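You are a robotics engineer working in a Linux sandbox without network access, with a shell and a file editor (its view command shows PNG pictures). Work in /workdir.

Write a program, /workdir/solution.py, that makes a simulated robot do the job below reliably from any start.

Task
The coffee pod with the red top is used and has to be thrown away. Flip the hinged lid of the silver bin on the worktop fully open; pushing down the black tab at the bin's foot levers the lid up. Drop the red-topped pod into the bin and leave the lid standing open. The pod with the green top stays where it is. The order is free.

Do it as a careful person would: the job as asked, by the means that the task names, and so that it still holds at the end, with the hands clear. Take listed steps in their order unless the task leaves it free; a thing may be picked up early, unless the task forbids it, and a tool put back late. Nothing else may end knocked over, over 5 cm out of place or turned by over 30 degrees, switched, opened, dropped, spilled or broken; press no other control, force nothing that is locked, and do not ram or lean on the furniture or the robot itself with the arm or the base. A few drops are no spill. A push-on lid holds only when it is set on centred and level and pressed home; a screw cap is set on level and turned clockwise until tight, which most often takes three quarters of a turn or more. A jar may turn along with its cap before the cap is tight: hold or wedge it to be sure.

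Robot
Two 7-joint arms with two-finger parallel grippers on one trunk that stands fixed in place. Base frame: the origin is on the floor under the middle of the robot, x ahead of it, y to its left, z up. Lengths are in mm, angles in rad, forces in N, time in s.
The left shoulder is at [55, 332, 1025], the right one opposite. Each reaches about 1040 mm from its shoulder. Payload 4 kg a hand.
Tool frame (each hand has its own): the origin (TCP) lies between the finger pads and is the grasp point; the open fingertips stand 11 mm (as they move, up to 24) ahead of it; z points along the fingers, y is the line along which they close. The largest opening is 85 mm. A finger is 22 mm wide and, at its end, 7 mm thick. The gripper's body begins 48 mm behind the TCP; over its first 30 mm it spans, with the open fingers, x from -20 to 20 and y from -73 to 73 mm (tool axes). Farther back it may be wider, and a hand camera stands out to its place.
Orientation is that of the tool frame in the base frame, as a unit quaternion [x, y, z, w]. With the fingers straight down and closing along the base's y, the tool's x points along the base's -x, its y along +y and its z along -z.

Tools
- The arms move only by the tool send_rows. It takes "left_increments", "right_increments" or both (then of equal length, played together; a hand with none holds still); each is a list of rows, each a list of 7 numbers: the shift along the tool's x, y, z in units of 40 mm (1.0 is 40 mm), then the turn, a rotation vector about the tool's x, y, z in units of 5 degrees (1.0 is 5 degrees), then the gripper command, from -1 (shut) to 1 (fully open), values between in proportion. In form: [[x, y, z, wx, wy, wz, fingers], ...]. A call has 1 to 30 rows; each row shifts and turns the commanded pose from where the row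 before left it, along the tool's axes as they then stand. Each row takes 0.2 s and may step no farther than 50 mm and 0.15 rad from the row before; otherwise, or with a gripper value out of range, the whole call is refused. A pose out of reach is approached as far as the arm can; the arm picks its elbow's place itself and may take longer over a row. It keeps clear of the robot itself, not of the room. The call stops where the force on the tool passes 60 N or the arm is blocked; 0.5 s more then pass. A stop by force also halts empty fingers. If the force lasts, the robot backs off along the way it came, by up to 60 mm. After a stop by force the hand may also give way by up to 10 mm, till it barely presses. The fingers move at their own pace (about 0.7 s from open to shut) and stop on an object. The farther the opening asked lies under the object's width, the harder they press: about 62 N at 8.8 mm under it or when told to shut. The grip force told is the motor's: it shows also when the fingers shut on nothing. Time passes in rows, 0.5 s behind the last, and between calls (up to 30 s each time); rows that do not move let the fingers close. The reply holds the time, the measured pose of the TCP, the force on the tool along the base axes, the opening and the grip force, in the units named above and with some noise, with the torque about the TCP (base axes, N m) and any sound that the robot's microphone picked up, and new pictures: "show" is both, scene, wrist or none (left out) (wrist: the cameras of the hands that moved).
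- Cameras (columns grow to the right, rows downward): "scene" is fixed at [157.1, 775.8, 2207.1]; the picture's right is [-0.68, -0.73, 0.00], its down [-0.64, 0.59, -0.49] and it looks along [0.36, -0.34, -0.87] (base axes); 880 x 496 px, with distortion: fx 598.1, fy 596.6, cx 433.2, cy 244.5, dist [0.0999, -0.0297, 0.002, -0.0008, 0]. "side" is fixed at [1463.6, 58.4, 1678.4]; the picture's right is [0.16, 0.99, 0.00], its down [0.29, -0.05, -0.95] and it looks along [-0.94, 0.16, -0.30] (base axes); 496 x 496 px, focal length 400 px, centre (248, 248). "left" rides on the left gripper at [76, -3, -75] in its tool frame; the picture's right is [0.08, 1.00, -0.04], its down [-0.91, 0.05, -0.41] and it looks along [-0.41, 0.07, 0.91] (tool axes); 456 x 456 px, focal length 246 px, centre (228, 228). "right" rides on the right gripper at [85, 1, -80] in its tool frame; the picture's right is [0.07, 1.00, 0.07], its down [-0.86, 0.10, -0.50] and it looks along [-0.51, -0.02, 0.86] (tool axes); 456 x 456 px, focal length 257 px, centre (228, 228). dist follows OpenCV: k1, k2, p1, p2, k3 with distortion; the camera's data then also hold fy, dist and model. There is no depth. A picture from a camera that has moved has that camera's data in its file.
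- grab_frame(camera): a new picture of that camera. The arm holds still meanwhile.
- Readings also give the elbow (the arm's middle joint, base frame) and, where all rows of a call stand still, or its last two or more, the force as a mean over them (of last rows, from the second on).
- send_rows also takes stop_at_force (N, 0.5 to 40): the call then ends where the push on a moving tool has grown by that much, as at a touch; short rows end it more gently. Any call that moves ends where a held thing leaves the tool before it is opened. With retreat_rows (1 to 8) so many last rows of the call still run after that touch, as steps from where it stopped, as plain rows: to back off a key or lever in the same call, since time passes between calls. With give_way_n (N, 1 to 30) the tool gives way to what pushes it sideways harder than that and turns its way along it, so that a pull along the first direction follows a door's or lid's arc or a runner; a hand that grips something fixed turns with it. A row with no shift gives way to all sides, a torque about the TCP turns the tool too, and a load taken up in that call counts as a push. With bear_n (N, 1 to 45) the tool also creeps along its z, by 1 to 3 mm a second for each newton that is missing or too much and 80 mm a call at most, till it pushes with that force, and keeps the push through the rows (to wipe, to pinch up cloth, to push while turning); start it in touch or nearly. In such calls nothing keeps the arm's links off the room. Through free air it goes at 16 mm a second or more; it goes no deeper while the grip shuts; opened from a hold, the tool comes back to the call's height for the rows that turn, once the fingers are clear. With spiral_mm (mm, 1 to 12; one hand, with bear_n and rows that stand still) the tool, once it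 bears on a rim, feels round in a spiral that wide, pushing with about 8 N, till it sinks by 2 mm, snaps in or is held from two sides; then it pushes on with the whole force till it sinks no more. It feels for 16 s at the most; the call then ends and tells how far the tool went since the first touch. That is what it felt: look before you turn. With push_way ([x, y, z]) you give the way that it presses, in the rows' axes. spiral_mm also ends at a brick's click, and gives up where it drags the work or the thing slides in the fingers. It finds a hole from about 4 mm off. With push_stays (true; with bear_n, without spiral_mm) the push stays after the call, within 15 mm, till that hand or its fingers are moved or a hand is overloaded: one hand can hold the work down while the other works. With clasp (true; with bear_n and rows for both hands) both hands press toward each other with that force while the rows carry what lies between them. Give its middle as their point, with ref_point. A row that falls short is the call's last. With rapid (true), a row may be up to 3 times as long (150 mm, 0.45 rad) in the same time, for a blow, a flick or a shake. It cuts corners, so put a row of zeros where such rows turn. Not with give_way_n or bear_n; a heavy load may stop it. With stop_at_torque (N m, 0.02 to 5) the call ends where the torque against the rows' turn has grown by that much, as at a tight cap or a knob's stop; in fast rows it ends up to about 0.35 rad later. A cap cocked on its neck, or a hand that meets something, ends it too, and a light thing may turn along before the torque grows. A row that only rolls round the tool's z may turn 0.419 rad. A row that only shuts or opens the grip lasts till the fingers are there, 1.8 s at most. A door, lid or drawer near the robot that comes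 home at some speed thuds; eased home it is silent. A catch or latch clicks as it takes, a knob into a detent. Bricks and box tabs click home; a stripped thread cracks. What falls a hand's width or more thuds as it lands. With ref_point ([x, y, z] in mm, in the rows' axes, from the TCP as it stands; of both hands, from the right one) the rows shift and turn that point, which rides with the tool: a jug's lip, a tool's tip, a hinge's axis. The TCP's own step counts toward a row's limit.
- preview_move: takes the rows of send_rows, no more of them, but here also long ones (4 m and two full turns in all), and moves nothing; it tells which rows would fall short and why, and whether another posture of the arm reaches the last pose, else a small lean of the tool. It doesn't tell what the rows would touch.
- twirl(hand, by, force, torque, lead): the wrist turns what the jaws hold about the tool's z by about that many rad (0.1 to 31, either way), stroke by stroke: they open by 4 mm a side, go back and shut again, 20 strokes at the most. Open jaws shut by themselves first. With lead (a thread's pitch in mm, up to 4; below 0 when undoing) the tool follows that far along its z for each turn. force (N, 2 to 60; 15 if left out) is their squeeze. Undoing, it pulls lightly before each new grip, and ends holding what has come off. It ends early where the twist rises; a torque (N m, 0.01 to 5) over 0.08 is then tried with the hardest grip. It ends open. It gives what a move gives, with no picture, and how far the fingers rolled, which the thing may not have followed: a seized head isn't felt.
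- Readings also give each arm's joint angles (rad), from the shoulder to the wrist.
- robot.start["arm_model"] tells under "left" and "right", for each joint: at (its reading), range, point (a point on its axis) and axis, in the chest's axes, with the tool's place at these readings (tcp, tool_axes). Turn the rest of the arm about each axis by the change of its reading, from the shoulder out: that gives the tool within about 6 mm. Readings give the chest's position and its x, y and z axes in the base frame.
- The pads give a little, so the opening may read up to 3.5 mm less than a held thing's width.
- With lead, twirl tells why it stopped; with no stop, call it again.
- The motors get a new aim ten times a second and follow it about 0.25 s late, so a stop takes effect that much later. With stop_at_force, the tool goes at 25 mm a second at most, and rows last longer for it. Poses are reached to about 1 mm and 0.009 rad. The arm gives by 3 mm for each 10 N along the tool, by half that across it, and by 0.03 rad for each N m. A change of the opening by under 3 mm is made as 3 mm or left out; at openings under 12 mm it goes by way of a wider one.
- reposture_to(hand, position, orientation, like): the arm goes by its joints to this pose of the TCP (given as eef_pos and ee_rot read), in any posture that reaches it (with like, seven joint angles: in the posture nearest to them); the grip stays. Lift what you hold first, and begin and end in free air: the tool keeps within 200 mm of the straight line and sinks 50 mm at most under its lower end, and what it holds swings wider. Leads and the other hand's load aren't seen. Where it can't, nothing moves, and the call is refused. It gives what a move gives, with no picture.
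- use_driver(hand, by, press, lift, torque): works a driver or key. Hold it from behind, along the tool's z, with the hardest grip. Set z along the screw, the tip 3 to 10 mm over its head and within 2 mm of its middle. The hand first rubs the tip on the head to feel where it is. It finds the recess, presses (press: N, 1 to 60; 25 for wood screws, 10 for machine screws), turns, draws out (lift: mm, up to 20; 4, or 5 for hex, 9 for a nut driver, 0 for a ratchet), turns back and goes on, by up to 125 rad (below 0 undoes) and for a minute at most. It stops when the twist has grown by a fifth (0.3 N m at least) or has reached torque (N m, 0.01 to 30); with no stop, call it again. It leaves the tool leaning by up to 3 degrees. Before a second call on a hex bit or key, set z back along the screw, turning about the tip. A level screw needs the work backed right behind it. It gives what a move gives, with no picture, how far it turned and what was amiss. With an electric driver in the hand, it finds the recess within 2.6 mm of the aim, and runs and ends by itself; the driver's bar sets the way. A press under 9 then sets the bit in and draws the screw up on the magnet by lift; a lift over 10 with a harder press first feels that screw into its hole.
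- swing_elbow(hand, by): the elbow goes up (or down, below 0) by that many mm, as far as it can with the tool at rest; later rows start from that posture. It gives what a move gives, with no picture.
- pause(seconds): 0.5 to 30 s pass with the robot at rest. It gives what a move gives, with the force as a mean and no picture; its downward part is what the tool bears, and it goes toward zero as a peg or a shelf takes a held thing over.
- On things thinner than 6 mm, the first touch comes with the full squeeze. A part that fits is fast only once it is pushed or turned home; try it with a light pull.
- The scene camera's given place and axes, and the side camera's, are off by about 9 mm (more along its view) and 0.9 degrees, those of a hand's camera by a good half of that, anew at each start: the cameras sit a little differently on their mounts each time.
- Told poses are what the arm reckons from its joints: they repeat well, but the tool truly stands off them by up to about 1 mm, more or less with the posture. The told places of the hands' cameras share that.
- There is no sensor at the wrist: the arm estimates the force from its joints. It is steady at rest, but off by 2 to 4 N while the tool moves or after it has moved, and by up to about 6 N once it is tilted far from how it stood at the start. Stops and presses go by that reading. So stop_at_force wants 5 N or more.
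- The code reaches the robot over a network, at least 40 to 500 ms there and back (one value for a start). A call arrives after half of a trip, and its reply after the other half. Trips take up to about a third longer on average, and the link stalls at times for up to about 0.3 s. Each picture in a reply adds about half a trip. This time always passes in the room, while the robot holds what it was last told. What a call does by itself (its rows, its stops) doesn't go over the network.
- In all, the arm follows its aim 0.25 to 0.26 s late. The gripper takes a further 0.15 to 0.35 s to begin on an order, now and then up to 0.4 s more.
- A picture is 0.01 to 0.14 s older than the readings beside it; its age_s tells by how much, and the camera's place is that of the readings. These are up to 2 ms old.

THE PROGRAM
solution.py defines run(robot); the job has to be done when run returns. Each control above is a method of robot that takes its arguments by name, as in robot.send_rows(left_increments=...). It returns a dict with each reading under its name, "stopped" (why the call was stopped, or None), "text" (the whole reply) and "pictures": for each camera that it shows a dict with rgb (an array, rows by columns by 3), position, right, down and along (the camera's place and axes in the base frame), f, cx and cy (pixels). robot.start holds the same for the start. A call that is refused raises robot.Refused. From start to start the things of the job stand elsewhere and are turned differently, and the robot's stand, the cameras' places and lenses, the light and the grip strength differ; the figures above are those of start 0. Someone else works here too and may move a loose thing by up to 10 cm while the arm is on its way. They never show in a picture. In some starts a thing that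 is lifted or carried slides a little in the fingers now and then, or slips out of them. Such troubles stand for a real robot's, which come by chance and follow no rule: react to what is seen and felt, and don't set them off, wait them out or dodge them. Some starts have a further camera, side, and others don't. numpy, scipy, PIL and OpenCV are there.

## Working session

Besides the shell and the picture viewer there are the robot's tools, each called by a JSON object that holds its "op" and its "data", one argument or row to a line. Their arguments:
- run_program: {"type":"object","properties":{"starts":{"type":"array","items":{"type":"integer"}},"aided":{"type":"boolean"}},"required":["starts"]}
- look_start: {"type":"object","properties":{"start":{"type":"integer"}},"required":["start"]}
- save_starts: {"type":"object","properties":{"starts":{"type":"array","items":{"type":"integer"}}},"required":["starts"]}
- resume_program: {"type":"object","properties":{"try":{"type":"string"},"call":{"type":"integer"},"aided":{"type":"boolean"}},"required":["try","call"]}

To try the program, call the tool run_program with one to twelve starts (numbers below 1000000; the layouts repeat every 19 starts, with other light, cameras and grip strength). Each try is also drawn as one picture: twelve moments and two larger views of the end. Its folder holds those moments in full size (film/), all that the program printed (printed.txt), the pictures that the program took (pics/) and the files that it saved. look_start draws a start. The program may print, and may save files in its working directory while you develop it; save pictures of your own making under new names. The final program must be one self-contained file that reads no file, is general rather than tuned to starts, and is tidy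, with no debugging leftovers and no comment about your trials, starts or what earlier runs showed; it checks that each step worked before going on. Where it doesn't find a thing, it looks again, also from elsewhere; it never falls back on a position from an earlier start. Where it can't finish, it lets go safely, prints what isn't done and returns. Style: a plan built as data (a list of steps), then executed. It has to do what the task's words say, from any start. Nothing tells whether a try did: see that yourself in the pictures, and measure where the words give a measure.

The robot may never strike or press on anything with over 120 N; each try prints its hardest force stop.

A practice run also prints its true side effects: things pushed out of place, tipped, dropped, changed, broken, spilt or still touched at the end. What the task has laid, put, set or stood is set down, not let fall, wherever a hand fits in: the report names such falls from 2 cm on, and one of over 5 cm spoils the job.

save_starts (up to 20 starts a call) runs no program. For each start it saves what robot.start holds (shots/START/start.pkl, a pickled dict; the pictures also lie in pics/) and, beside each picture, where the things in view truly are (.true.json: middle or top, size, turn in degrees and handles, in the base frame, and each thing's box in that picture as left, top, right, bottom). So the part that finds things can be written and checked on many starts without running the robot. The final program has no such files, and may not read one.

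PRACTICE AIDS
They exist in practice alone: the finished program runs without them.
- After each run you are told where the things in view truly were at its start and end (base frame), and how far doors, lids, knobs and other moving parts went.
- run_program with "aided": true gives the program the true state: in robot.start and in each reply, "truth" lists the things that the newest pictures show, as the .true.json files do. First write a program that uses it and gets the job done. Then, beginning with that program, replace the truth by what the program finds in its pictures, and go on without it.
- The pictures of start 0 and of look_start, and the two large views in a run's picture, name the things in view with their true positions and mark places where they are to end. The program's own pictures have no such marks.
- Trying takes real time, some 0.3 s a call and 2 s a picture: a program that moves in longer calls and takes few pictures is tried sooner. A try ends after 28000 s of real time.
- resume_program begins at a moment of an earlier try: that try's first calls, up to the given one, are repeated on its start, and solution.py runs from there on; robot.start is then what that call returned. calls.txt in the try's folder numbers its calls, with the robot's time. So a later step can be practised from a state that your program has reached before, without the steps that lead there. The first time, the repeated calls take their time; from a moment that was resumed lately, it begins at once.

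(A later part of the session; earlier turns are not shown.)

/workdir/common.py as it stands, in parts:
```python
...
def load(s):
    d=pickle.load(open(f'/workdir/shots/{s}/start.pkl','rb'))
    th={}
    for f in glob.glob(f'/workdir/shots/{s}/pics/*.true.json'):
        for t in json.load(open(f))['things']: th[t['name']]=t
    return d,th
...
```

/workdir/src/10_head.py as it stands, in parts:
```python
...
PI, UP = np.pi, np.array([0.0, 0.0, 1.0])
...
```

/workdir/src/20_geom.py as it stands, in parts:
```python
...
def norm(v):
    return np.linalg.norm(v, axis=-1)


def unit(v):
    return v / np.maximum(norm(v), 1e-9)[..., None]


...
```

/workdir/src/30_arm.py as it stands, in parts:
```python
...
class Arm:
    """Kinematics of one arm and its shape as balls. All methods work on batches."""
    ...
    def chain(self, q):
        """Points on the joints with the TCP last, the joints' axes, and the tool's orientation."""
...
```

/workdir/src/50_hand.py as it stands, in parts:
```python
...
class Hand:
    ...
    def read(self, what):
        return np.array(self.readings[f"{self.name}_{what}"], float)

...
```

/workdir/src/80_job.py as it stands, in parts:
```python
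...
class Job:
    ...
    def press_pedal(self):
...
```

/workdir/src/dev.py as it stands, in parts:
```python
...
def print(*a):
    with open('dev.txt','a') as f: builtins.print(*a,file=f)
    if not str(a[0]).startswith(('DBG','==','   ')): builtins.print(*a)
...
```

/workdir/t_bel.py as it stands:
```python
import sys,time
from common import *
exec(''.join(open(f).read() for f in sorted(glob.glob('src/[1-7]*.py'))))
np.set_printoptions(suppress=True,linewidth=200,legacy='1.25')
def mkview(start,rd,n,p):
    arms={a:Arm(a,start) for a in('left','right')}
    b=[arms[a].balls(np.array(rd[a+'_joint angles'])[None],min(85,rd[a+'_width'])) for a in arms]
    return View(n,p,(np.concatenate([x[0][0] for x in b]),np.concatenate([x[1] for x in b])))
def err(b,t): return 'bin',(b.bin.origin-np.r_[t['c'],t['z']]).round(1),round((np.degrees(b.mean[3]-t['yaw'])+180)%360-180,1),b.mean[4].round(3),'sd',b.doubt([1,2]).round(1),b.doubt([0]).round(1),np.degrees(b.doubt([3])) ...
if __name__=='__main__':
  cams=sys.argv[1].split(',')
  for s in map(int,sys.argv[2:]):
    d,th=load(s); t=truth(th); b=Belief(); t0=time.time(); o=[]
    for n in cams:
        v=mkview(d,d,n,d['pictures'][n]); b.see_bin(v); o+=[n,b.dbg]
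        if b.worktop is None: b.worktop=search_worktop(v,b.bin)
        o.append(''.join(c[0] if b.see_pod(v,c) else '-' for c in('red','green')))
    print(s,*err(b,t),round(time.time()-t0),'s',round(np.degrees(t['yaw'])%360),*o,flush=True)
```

View /workdir/v/a.png

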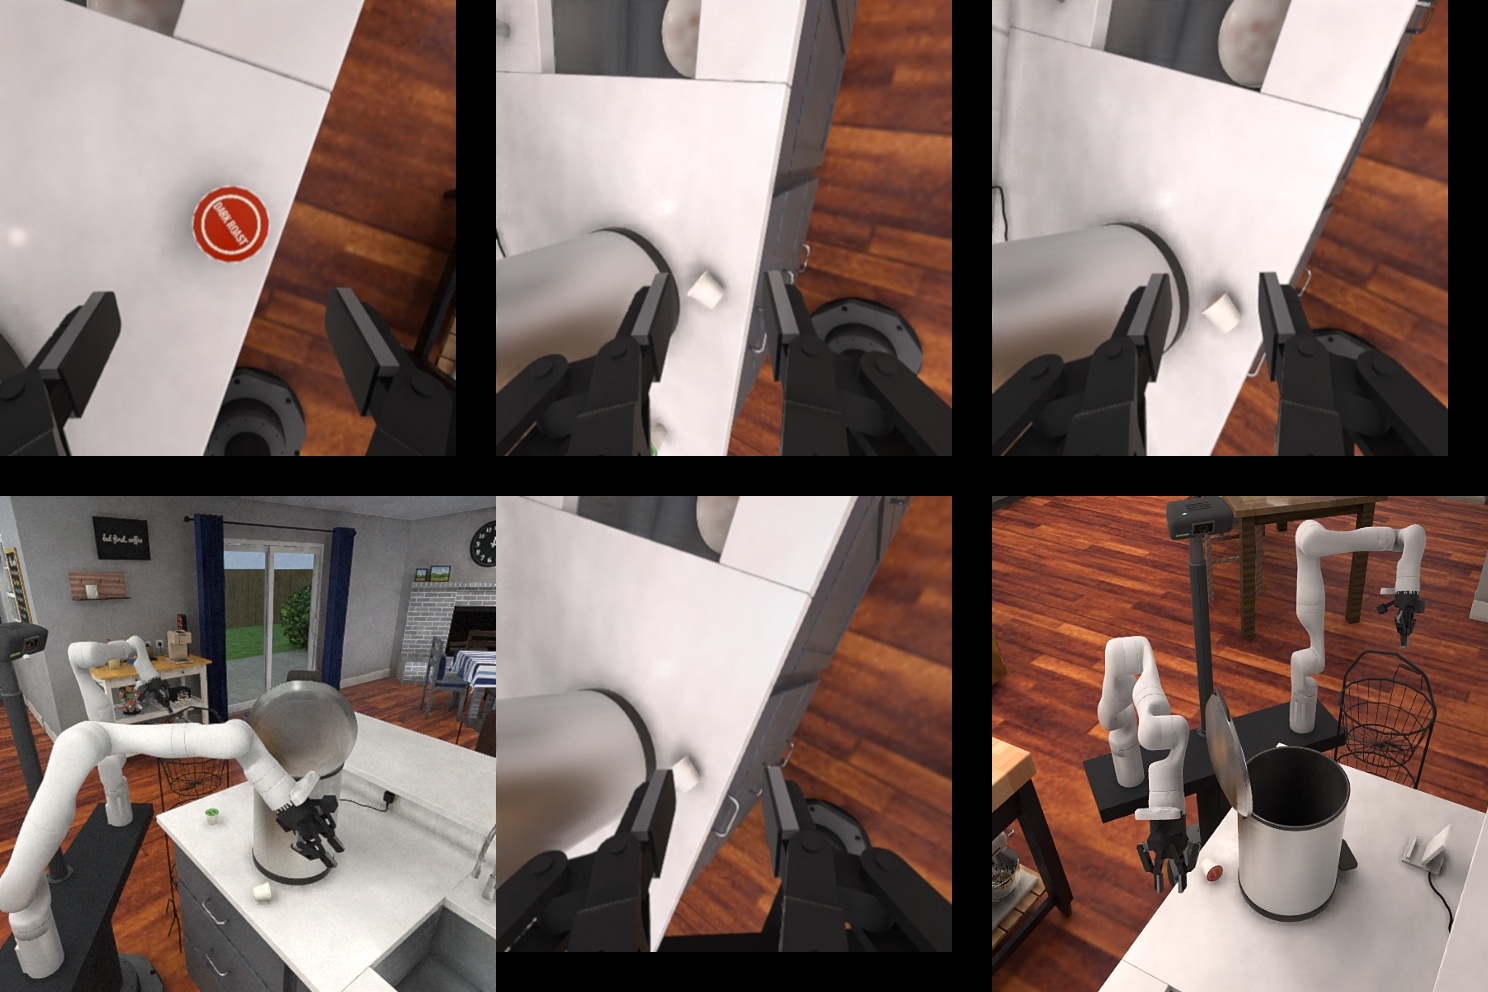

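```bash
cd /workdir && python - <<'E'
from t_bel import *
for s in (0,5,24,33): print(load(s)[1]['dark roast pod'])
for d in sorted(glob.glob('runs/013*')):
    st,L=pickle.load(open(d+'/log.pkl','rb')); M=pickle.load(open(d+'/moves.pkl','rb')); arms={n:Arm(n,st) for n in('left','right')}
    print(d,len(M))
    for n,q0,q,r,o in M:
        P=arms[n].chain(np.array([q0,q,r]))[0]
        if np.abs(q-r).max()>.15: print('  ',n,q0.round(2),q.round(2),(r-q).round(2),'elb',P[0,3].round(),P[1,3].round(),P[2,3].round(),'dz',(P[1,[3,5,7],2]-P[0,[3,5,7],2]).round())
E
grep -h "== press_pedal\|== check_lid" runs/013_start190/dev.txt runs/013_start197/dev.txt runs/013_start191/dev.txt | cut -c1-100; ls runs; head -c 2500 runs/00[23]*/printed.txt
```

```text
{'name': 'dark roast pod', 'centre': [589.0, 360.0, 934.0], 'size': [47.0, 45.0, 43.0], 'yaw': 114.0, 'tilt': 0, 'foot_top_z': [912.0, 955.0]}
{'name': 'dark roast pod', 'centre': [744.0, -412.0, 931.0], 'size': [47.0, 45.0, 43.0], 'yaw': -178.0, 'tilt': 0, 'foot_top_z': [910.0, 953.0]}
{'name': 'dark roast pod', 'centre': [744.0, -412.0, 931.0], 'size': [47.0, 45.0, 43.0], 'yaw': -178.0, 'tilt': 0, 'foot_top_z': [910.0, 953.0]}
{'name': 'dark roast pod', 'centre': [411.0, -178.0, 937.0], 'size': [47.0, 45.0, 43.0], 'yaw': 152.0, 'tilt': 0, 'foot_top_z': [915.0, 958.0]}
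runs/013_start190 24
   left [-1.62  0.11 -0.78  1.1   0.04  1.22  0.44] [-1.97  0.09 -0.73  1.39 -0.11  1.41  0.48] [ 0.13 -0.02  0.16  0.01 -0.03 -0.    0.03] elb [  51.  373. 1443.] [  41.  356. 1445.] [  48.  352. 1445.] dz [   1.  -82. -148.]
runs/013_start191 36
runs/013_start192 31
   left [-2.25 -0.68 -1.14  1.2   0.88  1.04 -0.93] [-2.25 -0.63 -1.61  1.06  1.23  0.83 -0.95] [-0.05  0.11 -0.28  0.    0.25  0.15 -0.05] elb [ 222.  113. 1347.] [ 210.  124. 1360.] [ 193.  159. 1386.] dz [ 13. -36.  23.]
   left [-2.27 -0.58 -1.94  1.1   1.05  1.35 -0.98] [-2.45 -0.67 -2.04  1.04  1.13  1.65 -1.06] [-0.07  0.06 -0.2  -0.    0.13  0.08 -0.03] elb [ 201.  141. 1374.] [ 256.  150. 1351.] [ 251.  174. 1366.] dz [-23. -38. -17.]
runs/013_start193 41
runs/013_start194 44
runs/013_start195 38
   right [1.03 0.3  1.08 0.8  1.54 0.46 0.73] [ 0.86  0.62  0.99  0.66  1.77 -0.    0.04] [-0.01 -0.01 -0.05  0.   -0.17  0.02  0.2 ] elb [ 134. -223. 1425.] [ 228. -149. 1365.] [ 229. -152. 1367.] dz [ -60.  -96. -145.]
   right [ 0.04  0.7   0.15  1.05  0.1   1.04 -0.52] [ 0.3   0.22  0.39  0.91  0.24  0.66 -0.73] [-0.2   0.38 -0.19  0.06 -0.11  0.28  0.13] elb [ 332. -325. 1346.] [ 152. -307. 1435.] [ 298. -312. 1372.] dz [ 89. 282. 515.]
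runs/013_start196 30
runs/013_start197 26
   left [ 2.66 -0.81  2.5   0.7  -0.35  1.27 -0.07] [ 1.83 -0.25  2.52  0.83 -0.94  1.36 -0.2 ] [-0.1  -0.02 -0.19  0.    0.09 -0.04 -0.03] elb [ 336.  457. 1317.] [ 102.  421. 1434.] [  93.  432. 1432.] dz [117. 228. 333.]
runs/013_start198 26
   right [1.32 0.65 1.42 1.27 1.52 0.98 1.13] [1.42 0.81 1.58 1.25 1.47 0.83 1.22] [-0.01 -0.09 -0.17  0.    0.14  0.12 -0.01] elb [ 135.  -80. 1355.] [ 117.  -27. 1311.] [ 115.  -55. 1339.] dz [-44. -21.   5.]
   right [1.41 0.71 1.41 1.25 1.61 0.95 1.21] [1.51 0.88 1.59 1.23 1.55 0.78 1.28] [-0.04 -0.17 -0.33  0.    0.25  0.22  0.02] elb [ 115.  -55. 1339.] [  91.   -3. 1288.] [  97.  -52. 1339.] dz [-51. -24.  -4.]
runs/013_start199 39
runs/013_start200 35
runs/013_start207 37
   left [ 1.06 -0.63  0.87  1.81  1.42  1.41  1.91] [ 1.79 -0.72  0.95  1.86  2.16  1.18  1.36] [-0.2   0.17  0.06 -0.   -0.06 -0.23 -0.16] elb [ -52.  547. 1368.] [ 127.  597. 1343.] [  72.  546. 1386.] dz [-24. -32. 156.]
   left [ 1.59 -0.55  1.01  1.86  2.1   0.95  1.2 ] [ 1.98 -0.76  0.97  1.9   2.35  1.12  1.2 ] [-0.24  0.22  0.09  0.   -0.   -0.25 -0.29] elb [  72.  546. 1386.] [ 180.  589. 1335.] [ 103.  535. 1390.] dz [-51. -15.  30.]
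== press_pedal t=46.9 cpu=2.2 bin [532.6 585.7 918.8] 87.5 0.991 sd 3.1 lid 57.5 red [586.1 363.2] [
== press_pedal t=83.3 cpu=2.3 bin [533.6 584.9 915.4] 87.5 0.993 sd 2.4 lid 65.5 red [587.1 362.2] [
== check_lid t=95.8 cpu=2.2 bin [533.6 584.9 915.4] 87.5 0.993 sd 2.4 lid 94.5 red [587.4 362.2] ['b
== check_lid t=153.7 cpu=2.3 bin [534.8 584.  911.9] 87.4 0.996 sd 1.2 lid 94.0 red [588.6 360.8] ['
== press_pedal t=78.6 cpu=2.3 bin [748.5  18.7 910. ] 34.7 0.989 sd 4.1 lid 61.5 red [ 868.2 -235.2]
== check_lid t=90.7 cpu=2.5 bin [748.5  18.6 909.9] 34.8 0.989 sd 4.1 lid 94.0 red [ 868.3 -235.3] [
== check_lid t=158.6 cpu=2.6 bin [749.6  17.6 909. ] 34.9 0.992 sd 2.8 lid 94.0 red [ 869.8 -237.3] 
== press_pedal t=63.4 cpu=3.1 bin [652.  210.2 906.8] 181.7 0.997 sd 4.8 lid 64.5 red [914.1  12.9] 
== check_lid t=93.7 cpu=2.4 bin [651.7 210.2 906.7] 181.7 0.997 sd 4.8 lid 93.0 red [913.9  12.9] ['
== check_lid t=162.0 cpu=2.0 bin [648.8 213.  906.5] 181.8 0.995 sd 2.1 lid 93.5 red [910.9  16.7] [
003_start17
004_start17
005_start17
006_start36
006_start55
006_start74
006_start93
007_start17
008_start17
009_start14
009_start18
009_start37
010_start11
010_start17
011_start11
012_start11
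012_start17
013_start190
013_start191
013_start192
013_start193
013_start194
013_start195
013_start196
013_start197
013_start198
013_start199
013_start200
013_start207
[ 0.42443003  0.         -0.90546074]
go 1.5 [379.4, 326.8, 1100.1] [-0.1, -0.7, 0.8] 0.0 None [('n lid', -0.0), ('pedal', -0.0), ('rawer', 0.0)] [1.566, -0.648, 0.724, 2.033, 0.77, 1.365, 2.182]
t: 1.5
left_eef_pos: [379.4, 326.8, 1100.1]
left_ee_rot: [0.0, 0.976, 0.003, 0.216]
left_ft_force: [-0.1, -0.7, 0.8]
left_wrist_torque: [0.15, 0.16, 0.38]
left_width: 0.0
left_grasp_force: 62.4
left_joint angles: [1.566, -0.648, 0.724, 2.033, 0.77, 1.365, 2.182]
left_elbow: [66.1, 579.9, 1363.0]
right_eef_pos: [373.3, -334.8, 1129.4]
right_ee_rot: [-0.001, 1.0, 0.001, -0.001]
right_ft_force: [0.2, 1.0, 0.2]
right_wrist_torque: [-0.09, 0.02, 0.02]
right_width: 85.1
right_grasp_force: 0.0
right_joint angles: [2.042, -0.733, 1.047, 1.618, 0.651, 1.874, 2.238]
right_elbow: [193.0, -574.0, 1340.8]
left joints allow a turn about the tool's z of: [1.396, -6.283]
chest position: [-0.0, 0.1, 1024.6]
chest axes: [[1.0, 0.0, 0.0], [0.0, 1.0, -0.0001], [0.0, 0.0001, 1.0]]
dict_keys(['stopped', 'text', 't', 'left_eef_pos', 'left_ee_rot', 'left_ft_force', 'left_wrist_torque', 'left_width', 'left_grasp_force', 'left_joint angles', 'left_elbow', 'right_eef_pos', 'right_ee_rot', 'right_ft_force', 'right_wrist_torque', 'right_width', 'right_grasp_force', 'right_joint angles', 'right_elbow', "left joints allow a turn about the tool's z of", 'chest position', 'chest axes', 'truth', 'pictures'])
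go 4.0 [475.2, 326.5, 998.7] [-1.6, -1.4, 2.0] 0.0 None [('n lid', -0.0), ('pedal', -0.0), ('rawer', 0.0)] [1.895, -0.62, 1.333, 2.112, 1.014, 0.99, 2.142]
go 5.8 [475.5, 326.6, 983.2] [-1.0, -2.0, 2.1] 0.0 None [('n lid', -0.0), ('pedal', 0.0), ('rawer', 0.0)] [1.916, -0.621, 1.381, 2.15, 1.056, 0.942, 2.103]
go 7.1 [475.3, 326.6, 983.1] [-0.4, 0.6, 12.8] 0.0 None [('n lid', 0.0), ('pedal', 0.0), ('rawer', 0.0)] [1.916, -0.618, 1.381, 2.154, 1.065, 0.941, 2.103]
go 8.6 [475.1, 326.8, 975.4] [-0.3, 0.3, 12.2] 0.0 None [('n lid', 17.5), ('pedal', 1.7), ('rawer', 0.0)] [1.93, -0.62, 1.408, 2.168, 1.08, 0.922, 2.08]
go 10.0 [475.1, 326.6, 970.5] [0.7, 1.5, 11.9] 0.0 None [('n lid', 28.7), ('pedal', 2.7), ('rawer', 0.0)] [1.943, -0.623, 1.424, 2.175, 1.094, 0.913, 2.077]
go 11.1 [475.2, 327.0, 966.2] [1.9, -1.8, 11.8] 0.0 None [('n lid', 38.7), ('pedal', 3.7), ('rawer', 0.0)] [1.946, -0.623, 1.44, 2.185, 1.107, 0.897, 2.058]
go 12.2 [474.8, 326.7, 962.0] [1.7, -0.9, 9.6] 0.0 None [('n lid', 48.5), ('pedal', 4.6), ('rawer', 0.0)] [1.962, -0.62, 1.457, 2.194, 1.122, 0.89, 2.046]
go 13.4 [474.6, 326.
```

```bash
cd /workdir && grep -h "^go" runs/003_start17/printed.txt | cut -c1-110 | head -24; for s in 36 55 74 93; do echo $s; grep -h "pedal" runs/006_start$s/printed.txt | cut -c1-120 | head -12; done; grep -h "pedal" runs/009_start*/printed.txt | cut -c1-130 | head -50
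```

```text
go 1.5 [379.4, 326.8, 1100.1] [-0.1, -0.7, 0.8] 0.0 None [('n lid', -0.0), ('pedal', -0.0), ('rawer', 0.0)] [1
go 4.0 [475.2, 326.5, 998.7] [-1.6, -1.4, 2.0] 0.0 None [('n lid', -0.0), ('pedal', -0.0), ('rawer', 0.0)] [1.
go 5.8 [475.5, 326.6, 983.2] [-1.0, -2.0, 2.1] 0.0 None [('n lid', -0.0), ('pedal', 0.0), ('rawer', 0.0)] [1.9
go 7.1 [475.3, 326.6, 983.1] [-0.4, 0.6, 12.8] 0.0 None [('n lid', 0.0), ('pedal', 0.0), ('rawer', 0.0)] [1.91
go 8.6 [475.1, 326.8, 975.4] [-0.3, 0.3, 12.2] 0.0 None [('n lid', 17.5), ('pedal', 1.7), ('rawer', 0.0)] [1.9
go 10.0 [475.1, 326.6, 970.5] [0.7, 1.5, 11.9] 0.0 None [('n lid', 28.7), ('pedal', 2.7), ('rawer', 0.0)] [1.9
go 11.1 [475.2, 327.0, 966.2] [1.9, -1.8, 11.8] 0.0 None [('n lid', 38.7), ('pedal', 3.7), ('rawer', 0.0)] [1.
go 12.2 [474.8, 326.7, 962.0] [1.7, -0.9, 9.6] 0.0 None [('n lid', 48.5), ('pedal', 4.6), ('rawer', 0.0)] [1.9
go 13.4 [474.6, 326.8, 958.4] [2.3, -1.7, 8.8] 0.0 None [('n lid', 56.7), ('pedal', 5.4), ('rawer', 0.0)] [1.9
go 14.5 [473.9, 327.5, 954.1] [1.1, -2.3, 6.8] 0.0 None [('n lid', 66.1), ('pedal', 6.3), ('rawer', 0.0)] [1.9
go 15.6 [474.0, 327.8, 953.2] [-3.7, 0.4, 15.3] 0.0 None [('n lid', 68.2), ('pedal', 6.5), ('rawer', 0.0)] [1.
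go 16.9 [474.0, 327.6, 953.0] [-8.7, 3.8, 31.8] 0.0 None [('n lid', 68.2), ('pedal', 6.5), ('rawer', 0.0)] [1.
go 18.7 [474.3, 328.3, 953.4] [-4.3, 1.3, 6.3] 0.0 stopped in row 3 (left hand): the force on the tool passed 
go 22.1 [475.6, 326.6, 997.9] [-0.3, 0.4, -0.2] 0.0 None [('n lid', -0.0), ('pedal', -0.0), ('rawer', 0.0)] [1
go 24.3 [330.3, 328.1, 1099.4] [-1.6, 0.6, 0.6] 0.0 None [('n lid', -0.0), ('pedal', -0.0)] [1.459, -0.698, 0.
go 28.2 [330.9, 326.6, 1323.6] [-0.8, 1.1, 1.0] 0.0 None [('n lid', -0.0), ('pedal', -0.0)] [0.944, -0.134, 0.
go 30.0 [335.5, 326.2, 1325.6] [0.0, -0.4, 0.2] 0.0 None [('n lid', -0.0), ('pedal', -0.0)] [0.677, -0.093, 0.
go 31.5 [345.0, 326.6, 1325.9] [-0.4, -0.3, 0.3] 0.0 None [('n lid', -0.0), ('pedal', -0.0)] [0.838, -0.08, 0.
go 33.5 [346.3, 326.5, 1325.8] [0.0, -0.1, 0.5] 0.0 None [('n lid', -0.0), ('pedal', -0.0)] [0.836, -0.075, 0.
36
[13.7, 11.6, 7.9] 11.1 [475.7, 327.6, 954.5] [1.4, -0.1, 7.6] 0.0 None [('n lid', 65.7), ('pedal', 6.3), ('rawer', 0.0)]
55
[15.1, 9.8, 5.8] 9.7 [476.1, 327.2, 954.2] [0.7, 1.1, 5.6] 0.0 None [('n lid', 66.6), ('pedal', 6.3), ('rawer', 0.0)]
74
[13.0, 10.2, 7.0] 9.7 [476.2, 327.4, 953.8] [1.0, 0.2, 6.4] 0.0 None [('n lid', 67.6), ('pedal', 6.4), ('rawer', 0.0)]
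93
[15.2, 12.6, 8.5] 11.5 [475.3, 327.1, 954.4] [-0.6, 1.5, 8.2] 0.0 None [('n lid', 65.2), ('pedal', 6.2), ('rawer', 0.0)]
```

```bash
cd /workdir && cat > an4.py <<'E'
from t_bel import *
import matplotlib; matplotlib.use('Agg'); import matplotlib.pyplot as plt
E
python an4.py 2>&1 | tail -n1; cat > an4.py <<'E'
from t_bel import *
D=[(Arm('left',load(11)[0]),q0,q,r,m.startswith('REF')) for q0,q,r,m,t in pickle.load(open('runs/011_start11/moves.pkl','rb'))]
for d in sorted(glob.glob('runs/013*')):
    st,L=pickle.load(open(d+'/log.pkl','rb')); M=pickle.load(open(d+'/moves.pkl','rb')); arms={n:Arm(n,st) for n in('left','right')}
    D+=[(arms[n],q0,q,r,False) for n,q0,q,r,o in M]
def swivel(P):
    a=unit(P[5]-P[1]); e=P[3]-P[1]; u=unit(UP-a*a[2]); return np.degrees(np.arctan2(e@np.cross(a,u),e@u))
rows=[]
for arm,q0,q,r,ref in D:
    if ref: continue
    P=arm.chain(np.array([q0,q,r]))[0]; s=[swivel(p)*(1 if arm.name=='left' else -1) for p in P]
    rows.append((s[1],s[0],s[2]-s[1],np.abs(r-q).max(),norm(P[2,7]-P[1,7]),P[1,3,2],P[1,3,2]-P[0,3,2],P[1,3,2]-P[1,5,2],P[1,3,2]-P[1,7,2]))
R=np.array(rows)
print(np.percentile(R[:,3],[10,30,50,70,80,90,95]).round(3))
for lo in range(-70,70,10):
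    m=(R[:,0]>=lo)&(R[:,0]<lo+10)
    if m.any(): print(lo,m.sum(),np.percentile(R[m,2],[0,10,50,90,100]).round(1))
print(R[np.abs(R[:,2])>4].round(1))
E
OMP_NUM_THREADS=1 python an4.py
```

```text
ModuleNotFoundError: No module named 'matplotlib'
[0.008 0.019 0.034 0.052 0.066 0.089 0.135]
-70 22 [-2.8 -2.2 -0.  22.9 73.8]
-60 22 [-4.3 -2.9 -0.2  2.9 44.2]
-50 22 [-4.3 -2.7  1.   2.5  3.6]
-40 27 [-4.5 -2.3  0.2  1.7  3.4]
-30 37 [-4.5 -1.9  0.4  2.6  3. ]
-20 40 [-5.7 -1.3  0.5  1.4  3. ]
-10 69 [-5.8 -0.8  0.3  1.7  2.8]
0 93 [-3.9 -1.7 -0.1  0.9  1.5]
10 48 [-3.1 -2.4 -0.2  1.8  6. ]
20 60 [-4.7 -2.5 -1.   1.5  4.3]
30 53 [-4.5 -3.2 -0.8  2.5  6.2]
40 31 [-9.1 -3.5 -1.1  1.   5. ]
50 26 [-14.8  -3.6  -0.7   1.2   2.4]
60 19 [-19.8  -9.6  -0.4   1.8   2.7]
[[-164.   -35.3   98.9    1.6    0.6 1278.2 -152.9 -304.3 -361.1]
 [ -64.1  -80.6   73.8    2.2    1.4 1313.5  -20.7  -50.6  -75.2]
 [  80.8  115.1   -4.8    0.1    1.3 1379.8   17.3 -224.6 -319.3]
 [  95.3   76.    -4.1    0.1    0.8 1382.6   -3.7 -263.  -363.1]
 [ 114.5  103.   -17.8    0.3    1.2 1287.2    2.5 -247.8  -37.9]
 [ 101.7   96.6  -71.5    1.3    1.1 1235.6  -76.9 -188.   -96.2]
 [ -65.4  -21.5   30.3    0.6    0.4 1299.4  -72.9 -151.9 -364.4]
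 [ -64.7  -19.    23.     0.5    0.9 1325.6 -109.   -70.3 -102.5]
 [ -92.   -64.8    4.     0.1    0.6 1277.8  -58.5 -190.2 -300.9]
 [ -58.4  -27.    44.2    2.     0.9 1360.6  -60.2 -191.4 -365.4]
 [  35.3   20.9   -4.     0.1    1.1 1329.4  -35.9  -74.1  -94. ]
 [  84.9   68.7  -36.2    0.5    0.9 1294.7 -112.9 -142.7 -217.8]
 [  99.    69.1  -12.9    1.1    0.5 1218.   -60.5 -163.3 -307.7]
 [ 120.5   86.   -34.8    1.1    0.6 1151.4  -84.7 -198.2 -391.5]
 [  70.8   -9.2   -5.7    0.1    1.4 1415.9  -29.2 -265.5 -341.6]
 [  88.2   65.    -6.2    0.1    2.5 1356.5  -63.  -228.1 -186.2]
 [  99.7   31.4   -4.2    0.1    0.6 1193.  -226.5 -147.1  -17.4]
 [  75.6  -34.5   -5.4    0.1    0.6 1368.4  -28.5 -182.3  107.6]
 [  89.5   25.4  -57.7    1.     1.6 1350.2  -75.7 -172.6  -47.9]
 [ -68.   -74.5    4.1    0.1    1.2 1417.4    7.6 -248.1 -361.2]
 [ -98.7  -63.9    5.1    0.1    0.7 1288.4 -131.9 -177.2    4. ]
 [-140.2  -93.6   37.5    0.6    0.6 1174.6 -125.4 -267.2 -247.5]
 [ -50.4  -40.7    4.3    0.1    0.6 1422.3    4.4 -211.3  -72.2]
 [  29.4  -32.8   -4.7    0.1    0.5 1408.6  -32.2 -205.  -180.6]
 [  -4.1   18.2   -5.8    0.1    0.6 1445.4   14.2  -93.2  134.7]
 [  46.1   50.2    5.     0.1    1.4 1409.9   46.3 -236.6 -132.1]
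 [  17.9   17.     4.7    0.1    0.7 1436.1   -1.1   80.6   64.9]
 [  14.4   22.6    6.     0.1    0.4 1439.6    8.9   58.5   10.6]
 [  71.5   70.2   -8.3    0.1    0.4 1329.7  -28.5 -121.1   -2.3]
 [  46.9   51.6   -4.9    0.1    1.  1413.    46.  -222.8   18. ]
 [  58.7   76.3  -14.8    0.3    0.9 1359.7   12.6 -112.9 -263.9]
 [  38.5   43.9    5.3    0.1    0.9 1382.6   -3.3  -53.4  -74.7]
 [  44.1   43.8   -9.1    0.2    0.7 1351.1  -22.7  -45.5  -88.5]
 [  34.8   37.8    6.2    0.1    0.7 1302.6   -1.6   13.3   58.3]
 [  29.7   36.4    4.3    0.1    0.6 1416.2   18.1 -145.5   82.2]
 [ -43.1  -52.2   -4.3    0.1    0.3 1336.9   -5.6  -27.6  138.8]
 [  53.9   32.9   -4.7    0.1    0.8 1358.6   -2.4 -196.1 -142.3]
 [ -23.4  -39.    -4.4    0.1    0.7 1431.9   21.   -68.4  187.1]
 [  35.4   14.4   -4.5    0.1    0.9 1415.6  -25.6  -46.5   43.7]
 [  36.5   30.9   -4.1    0.1    0.3 1405.1  -16.7  -26.6   13. ]
 [ -24.4  -43.6   -4.5    0.1    1.4 1398.8   14.6   45.4  212.1]
 [  48.     5.8   -5.2    0.1    1.  1375.4  -69.5   10.7  134.8]
 [ -35.7  -55.4   -4.5    0.1    0.4 1327.9  -21.4  -66.4  135.2]
 [ -12.3  -28.7   -5.7    0.2    0.7 1433.8  117.1 -160.7  -77.5]
 [  90.8   55.4   -6.6    0.1    0.8 1343.3  -80.3 -224.8  -91.7]
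 [  82.4   84.1   -7.2    0.1    0.6 1219.2 -134.4 -107.7  109.8]
 [  78.5   75.2   -6.6    0.1    2.  1170.4  -64.4  -58.8  159.8]
 [  39.2   46.9   -4.3    0.1    1.2 1408.5   27.4  -11.2   25.8]
 [  60.7   47.9   -9.3    0.1    0.9 1332.8  -46.7  -66.9 -236.7]
 [  64.7   51.4  -10.8    0.2    0.6 1311.1  -43.8  -67.  -263.1]
 [  68.4   53.9  -19.8    0.3    1.1 1287.9  -50.7  -66.7 -282.1]
 [ -55.3  -65.7   -4.3    0.1    1.5 1281.7  -10.6  -81.6   99.5]
 [ -67.3  -60.2   17.7    0.2    0.5 1343.3  -24.4  -51.5  -71.7]
 [ -68.9  -49.5   22.2    0.3    0.7 1334.6  -51.1  -45.5 -110.3]]
```

```bash
cd /workdir && python - <<'E'
import re,glob
tz={190:934,191:929,192:931,193:942,194:943,195:931,196:937,197:927,198:936,199:927,200:931,207:934}
for s,z in tz.items():
    t=open(f'runs/013_start{s}/dev.txt').read()
    for m in re.finditer(r'DBG pedal \[(.*?)\] \[(.*?)\].*?== press_pedal.*?bin \[(.*?)\].*?lid (\S+)',t,re.S):
        d=float(m[1].split()[2]); e=float(m[3].split()[2])-(z-21.6); print(s,d,round(e,1),round(d+e,1),m[2],m[4])
from common import *
print([s for s in range(40) if 'side' not in load(s)[0]['pictures']])
E
grep -L side runs/013*/dev.txt
```

```text
190 -5.1 6.4 1.3  0.  -1.6  9.9 57.5
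190 -4.2 3.0 -1.2 -0.9 -2.9  9.  65.5
191 0.1 -0.6 -0.5  0.1 -0.9  9.9 64.5
192 -2.9 1.3 -1.6 -0.9 -1.3  9.3 68.5
193 1.4 -3.3 -1.9 -0.4  0.9 11.6 68.5
194 -2.5 -0.3 -2.8 2.4 1.2 9.4 68.0
195 -4.3 4.0 -0.3 -2.5  1.5 10.5 69.5
196 2.4 -1.9 0.5  1.9 -3.3  6.8 68.5
197 -1.7 4.6 2.9 -4.1  1.3  8.9 61.5
198 1.6 -3.3 -1.7 -0.3  2.6 11.7 69.5
199 -0.1 -0.1 -0.2 -1.7  3.1  8.3 68.5
200 0.4 -0.1 0.3 -2.5  3.4 10.  68.5
207 0.7 -0.9 -0.2  2.1 -1.3 11.8 68.5
[]
```

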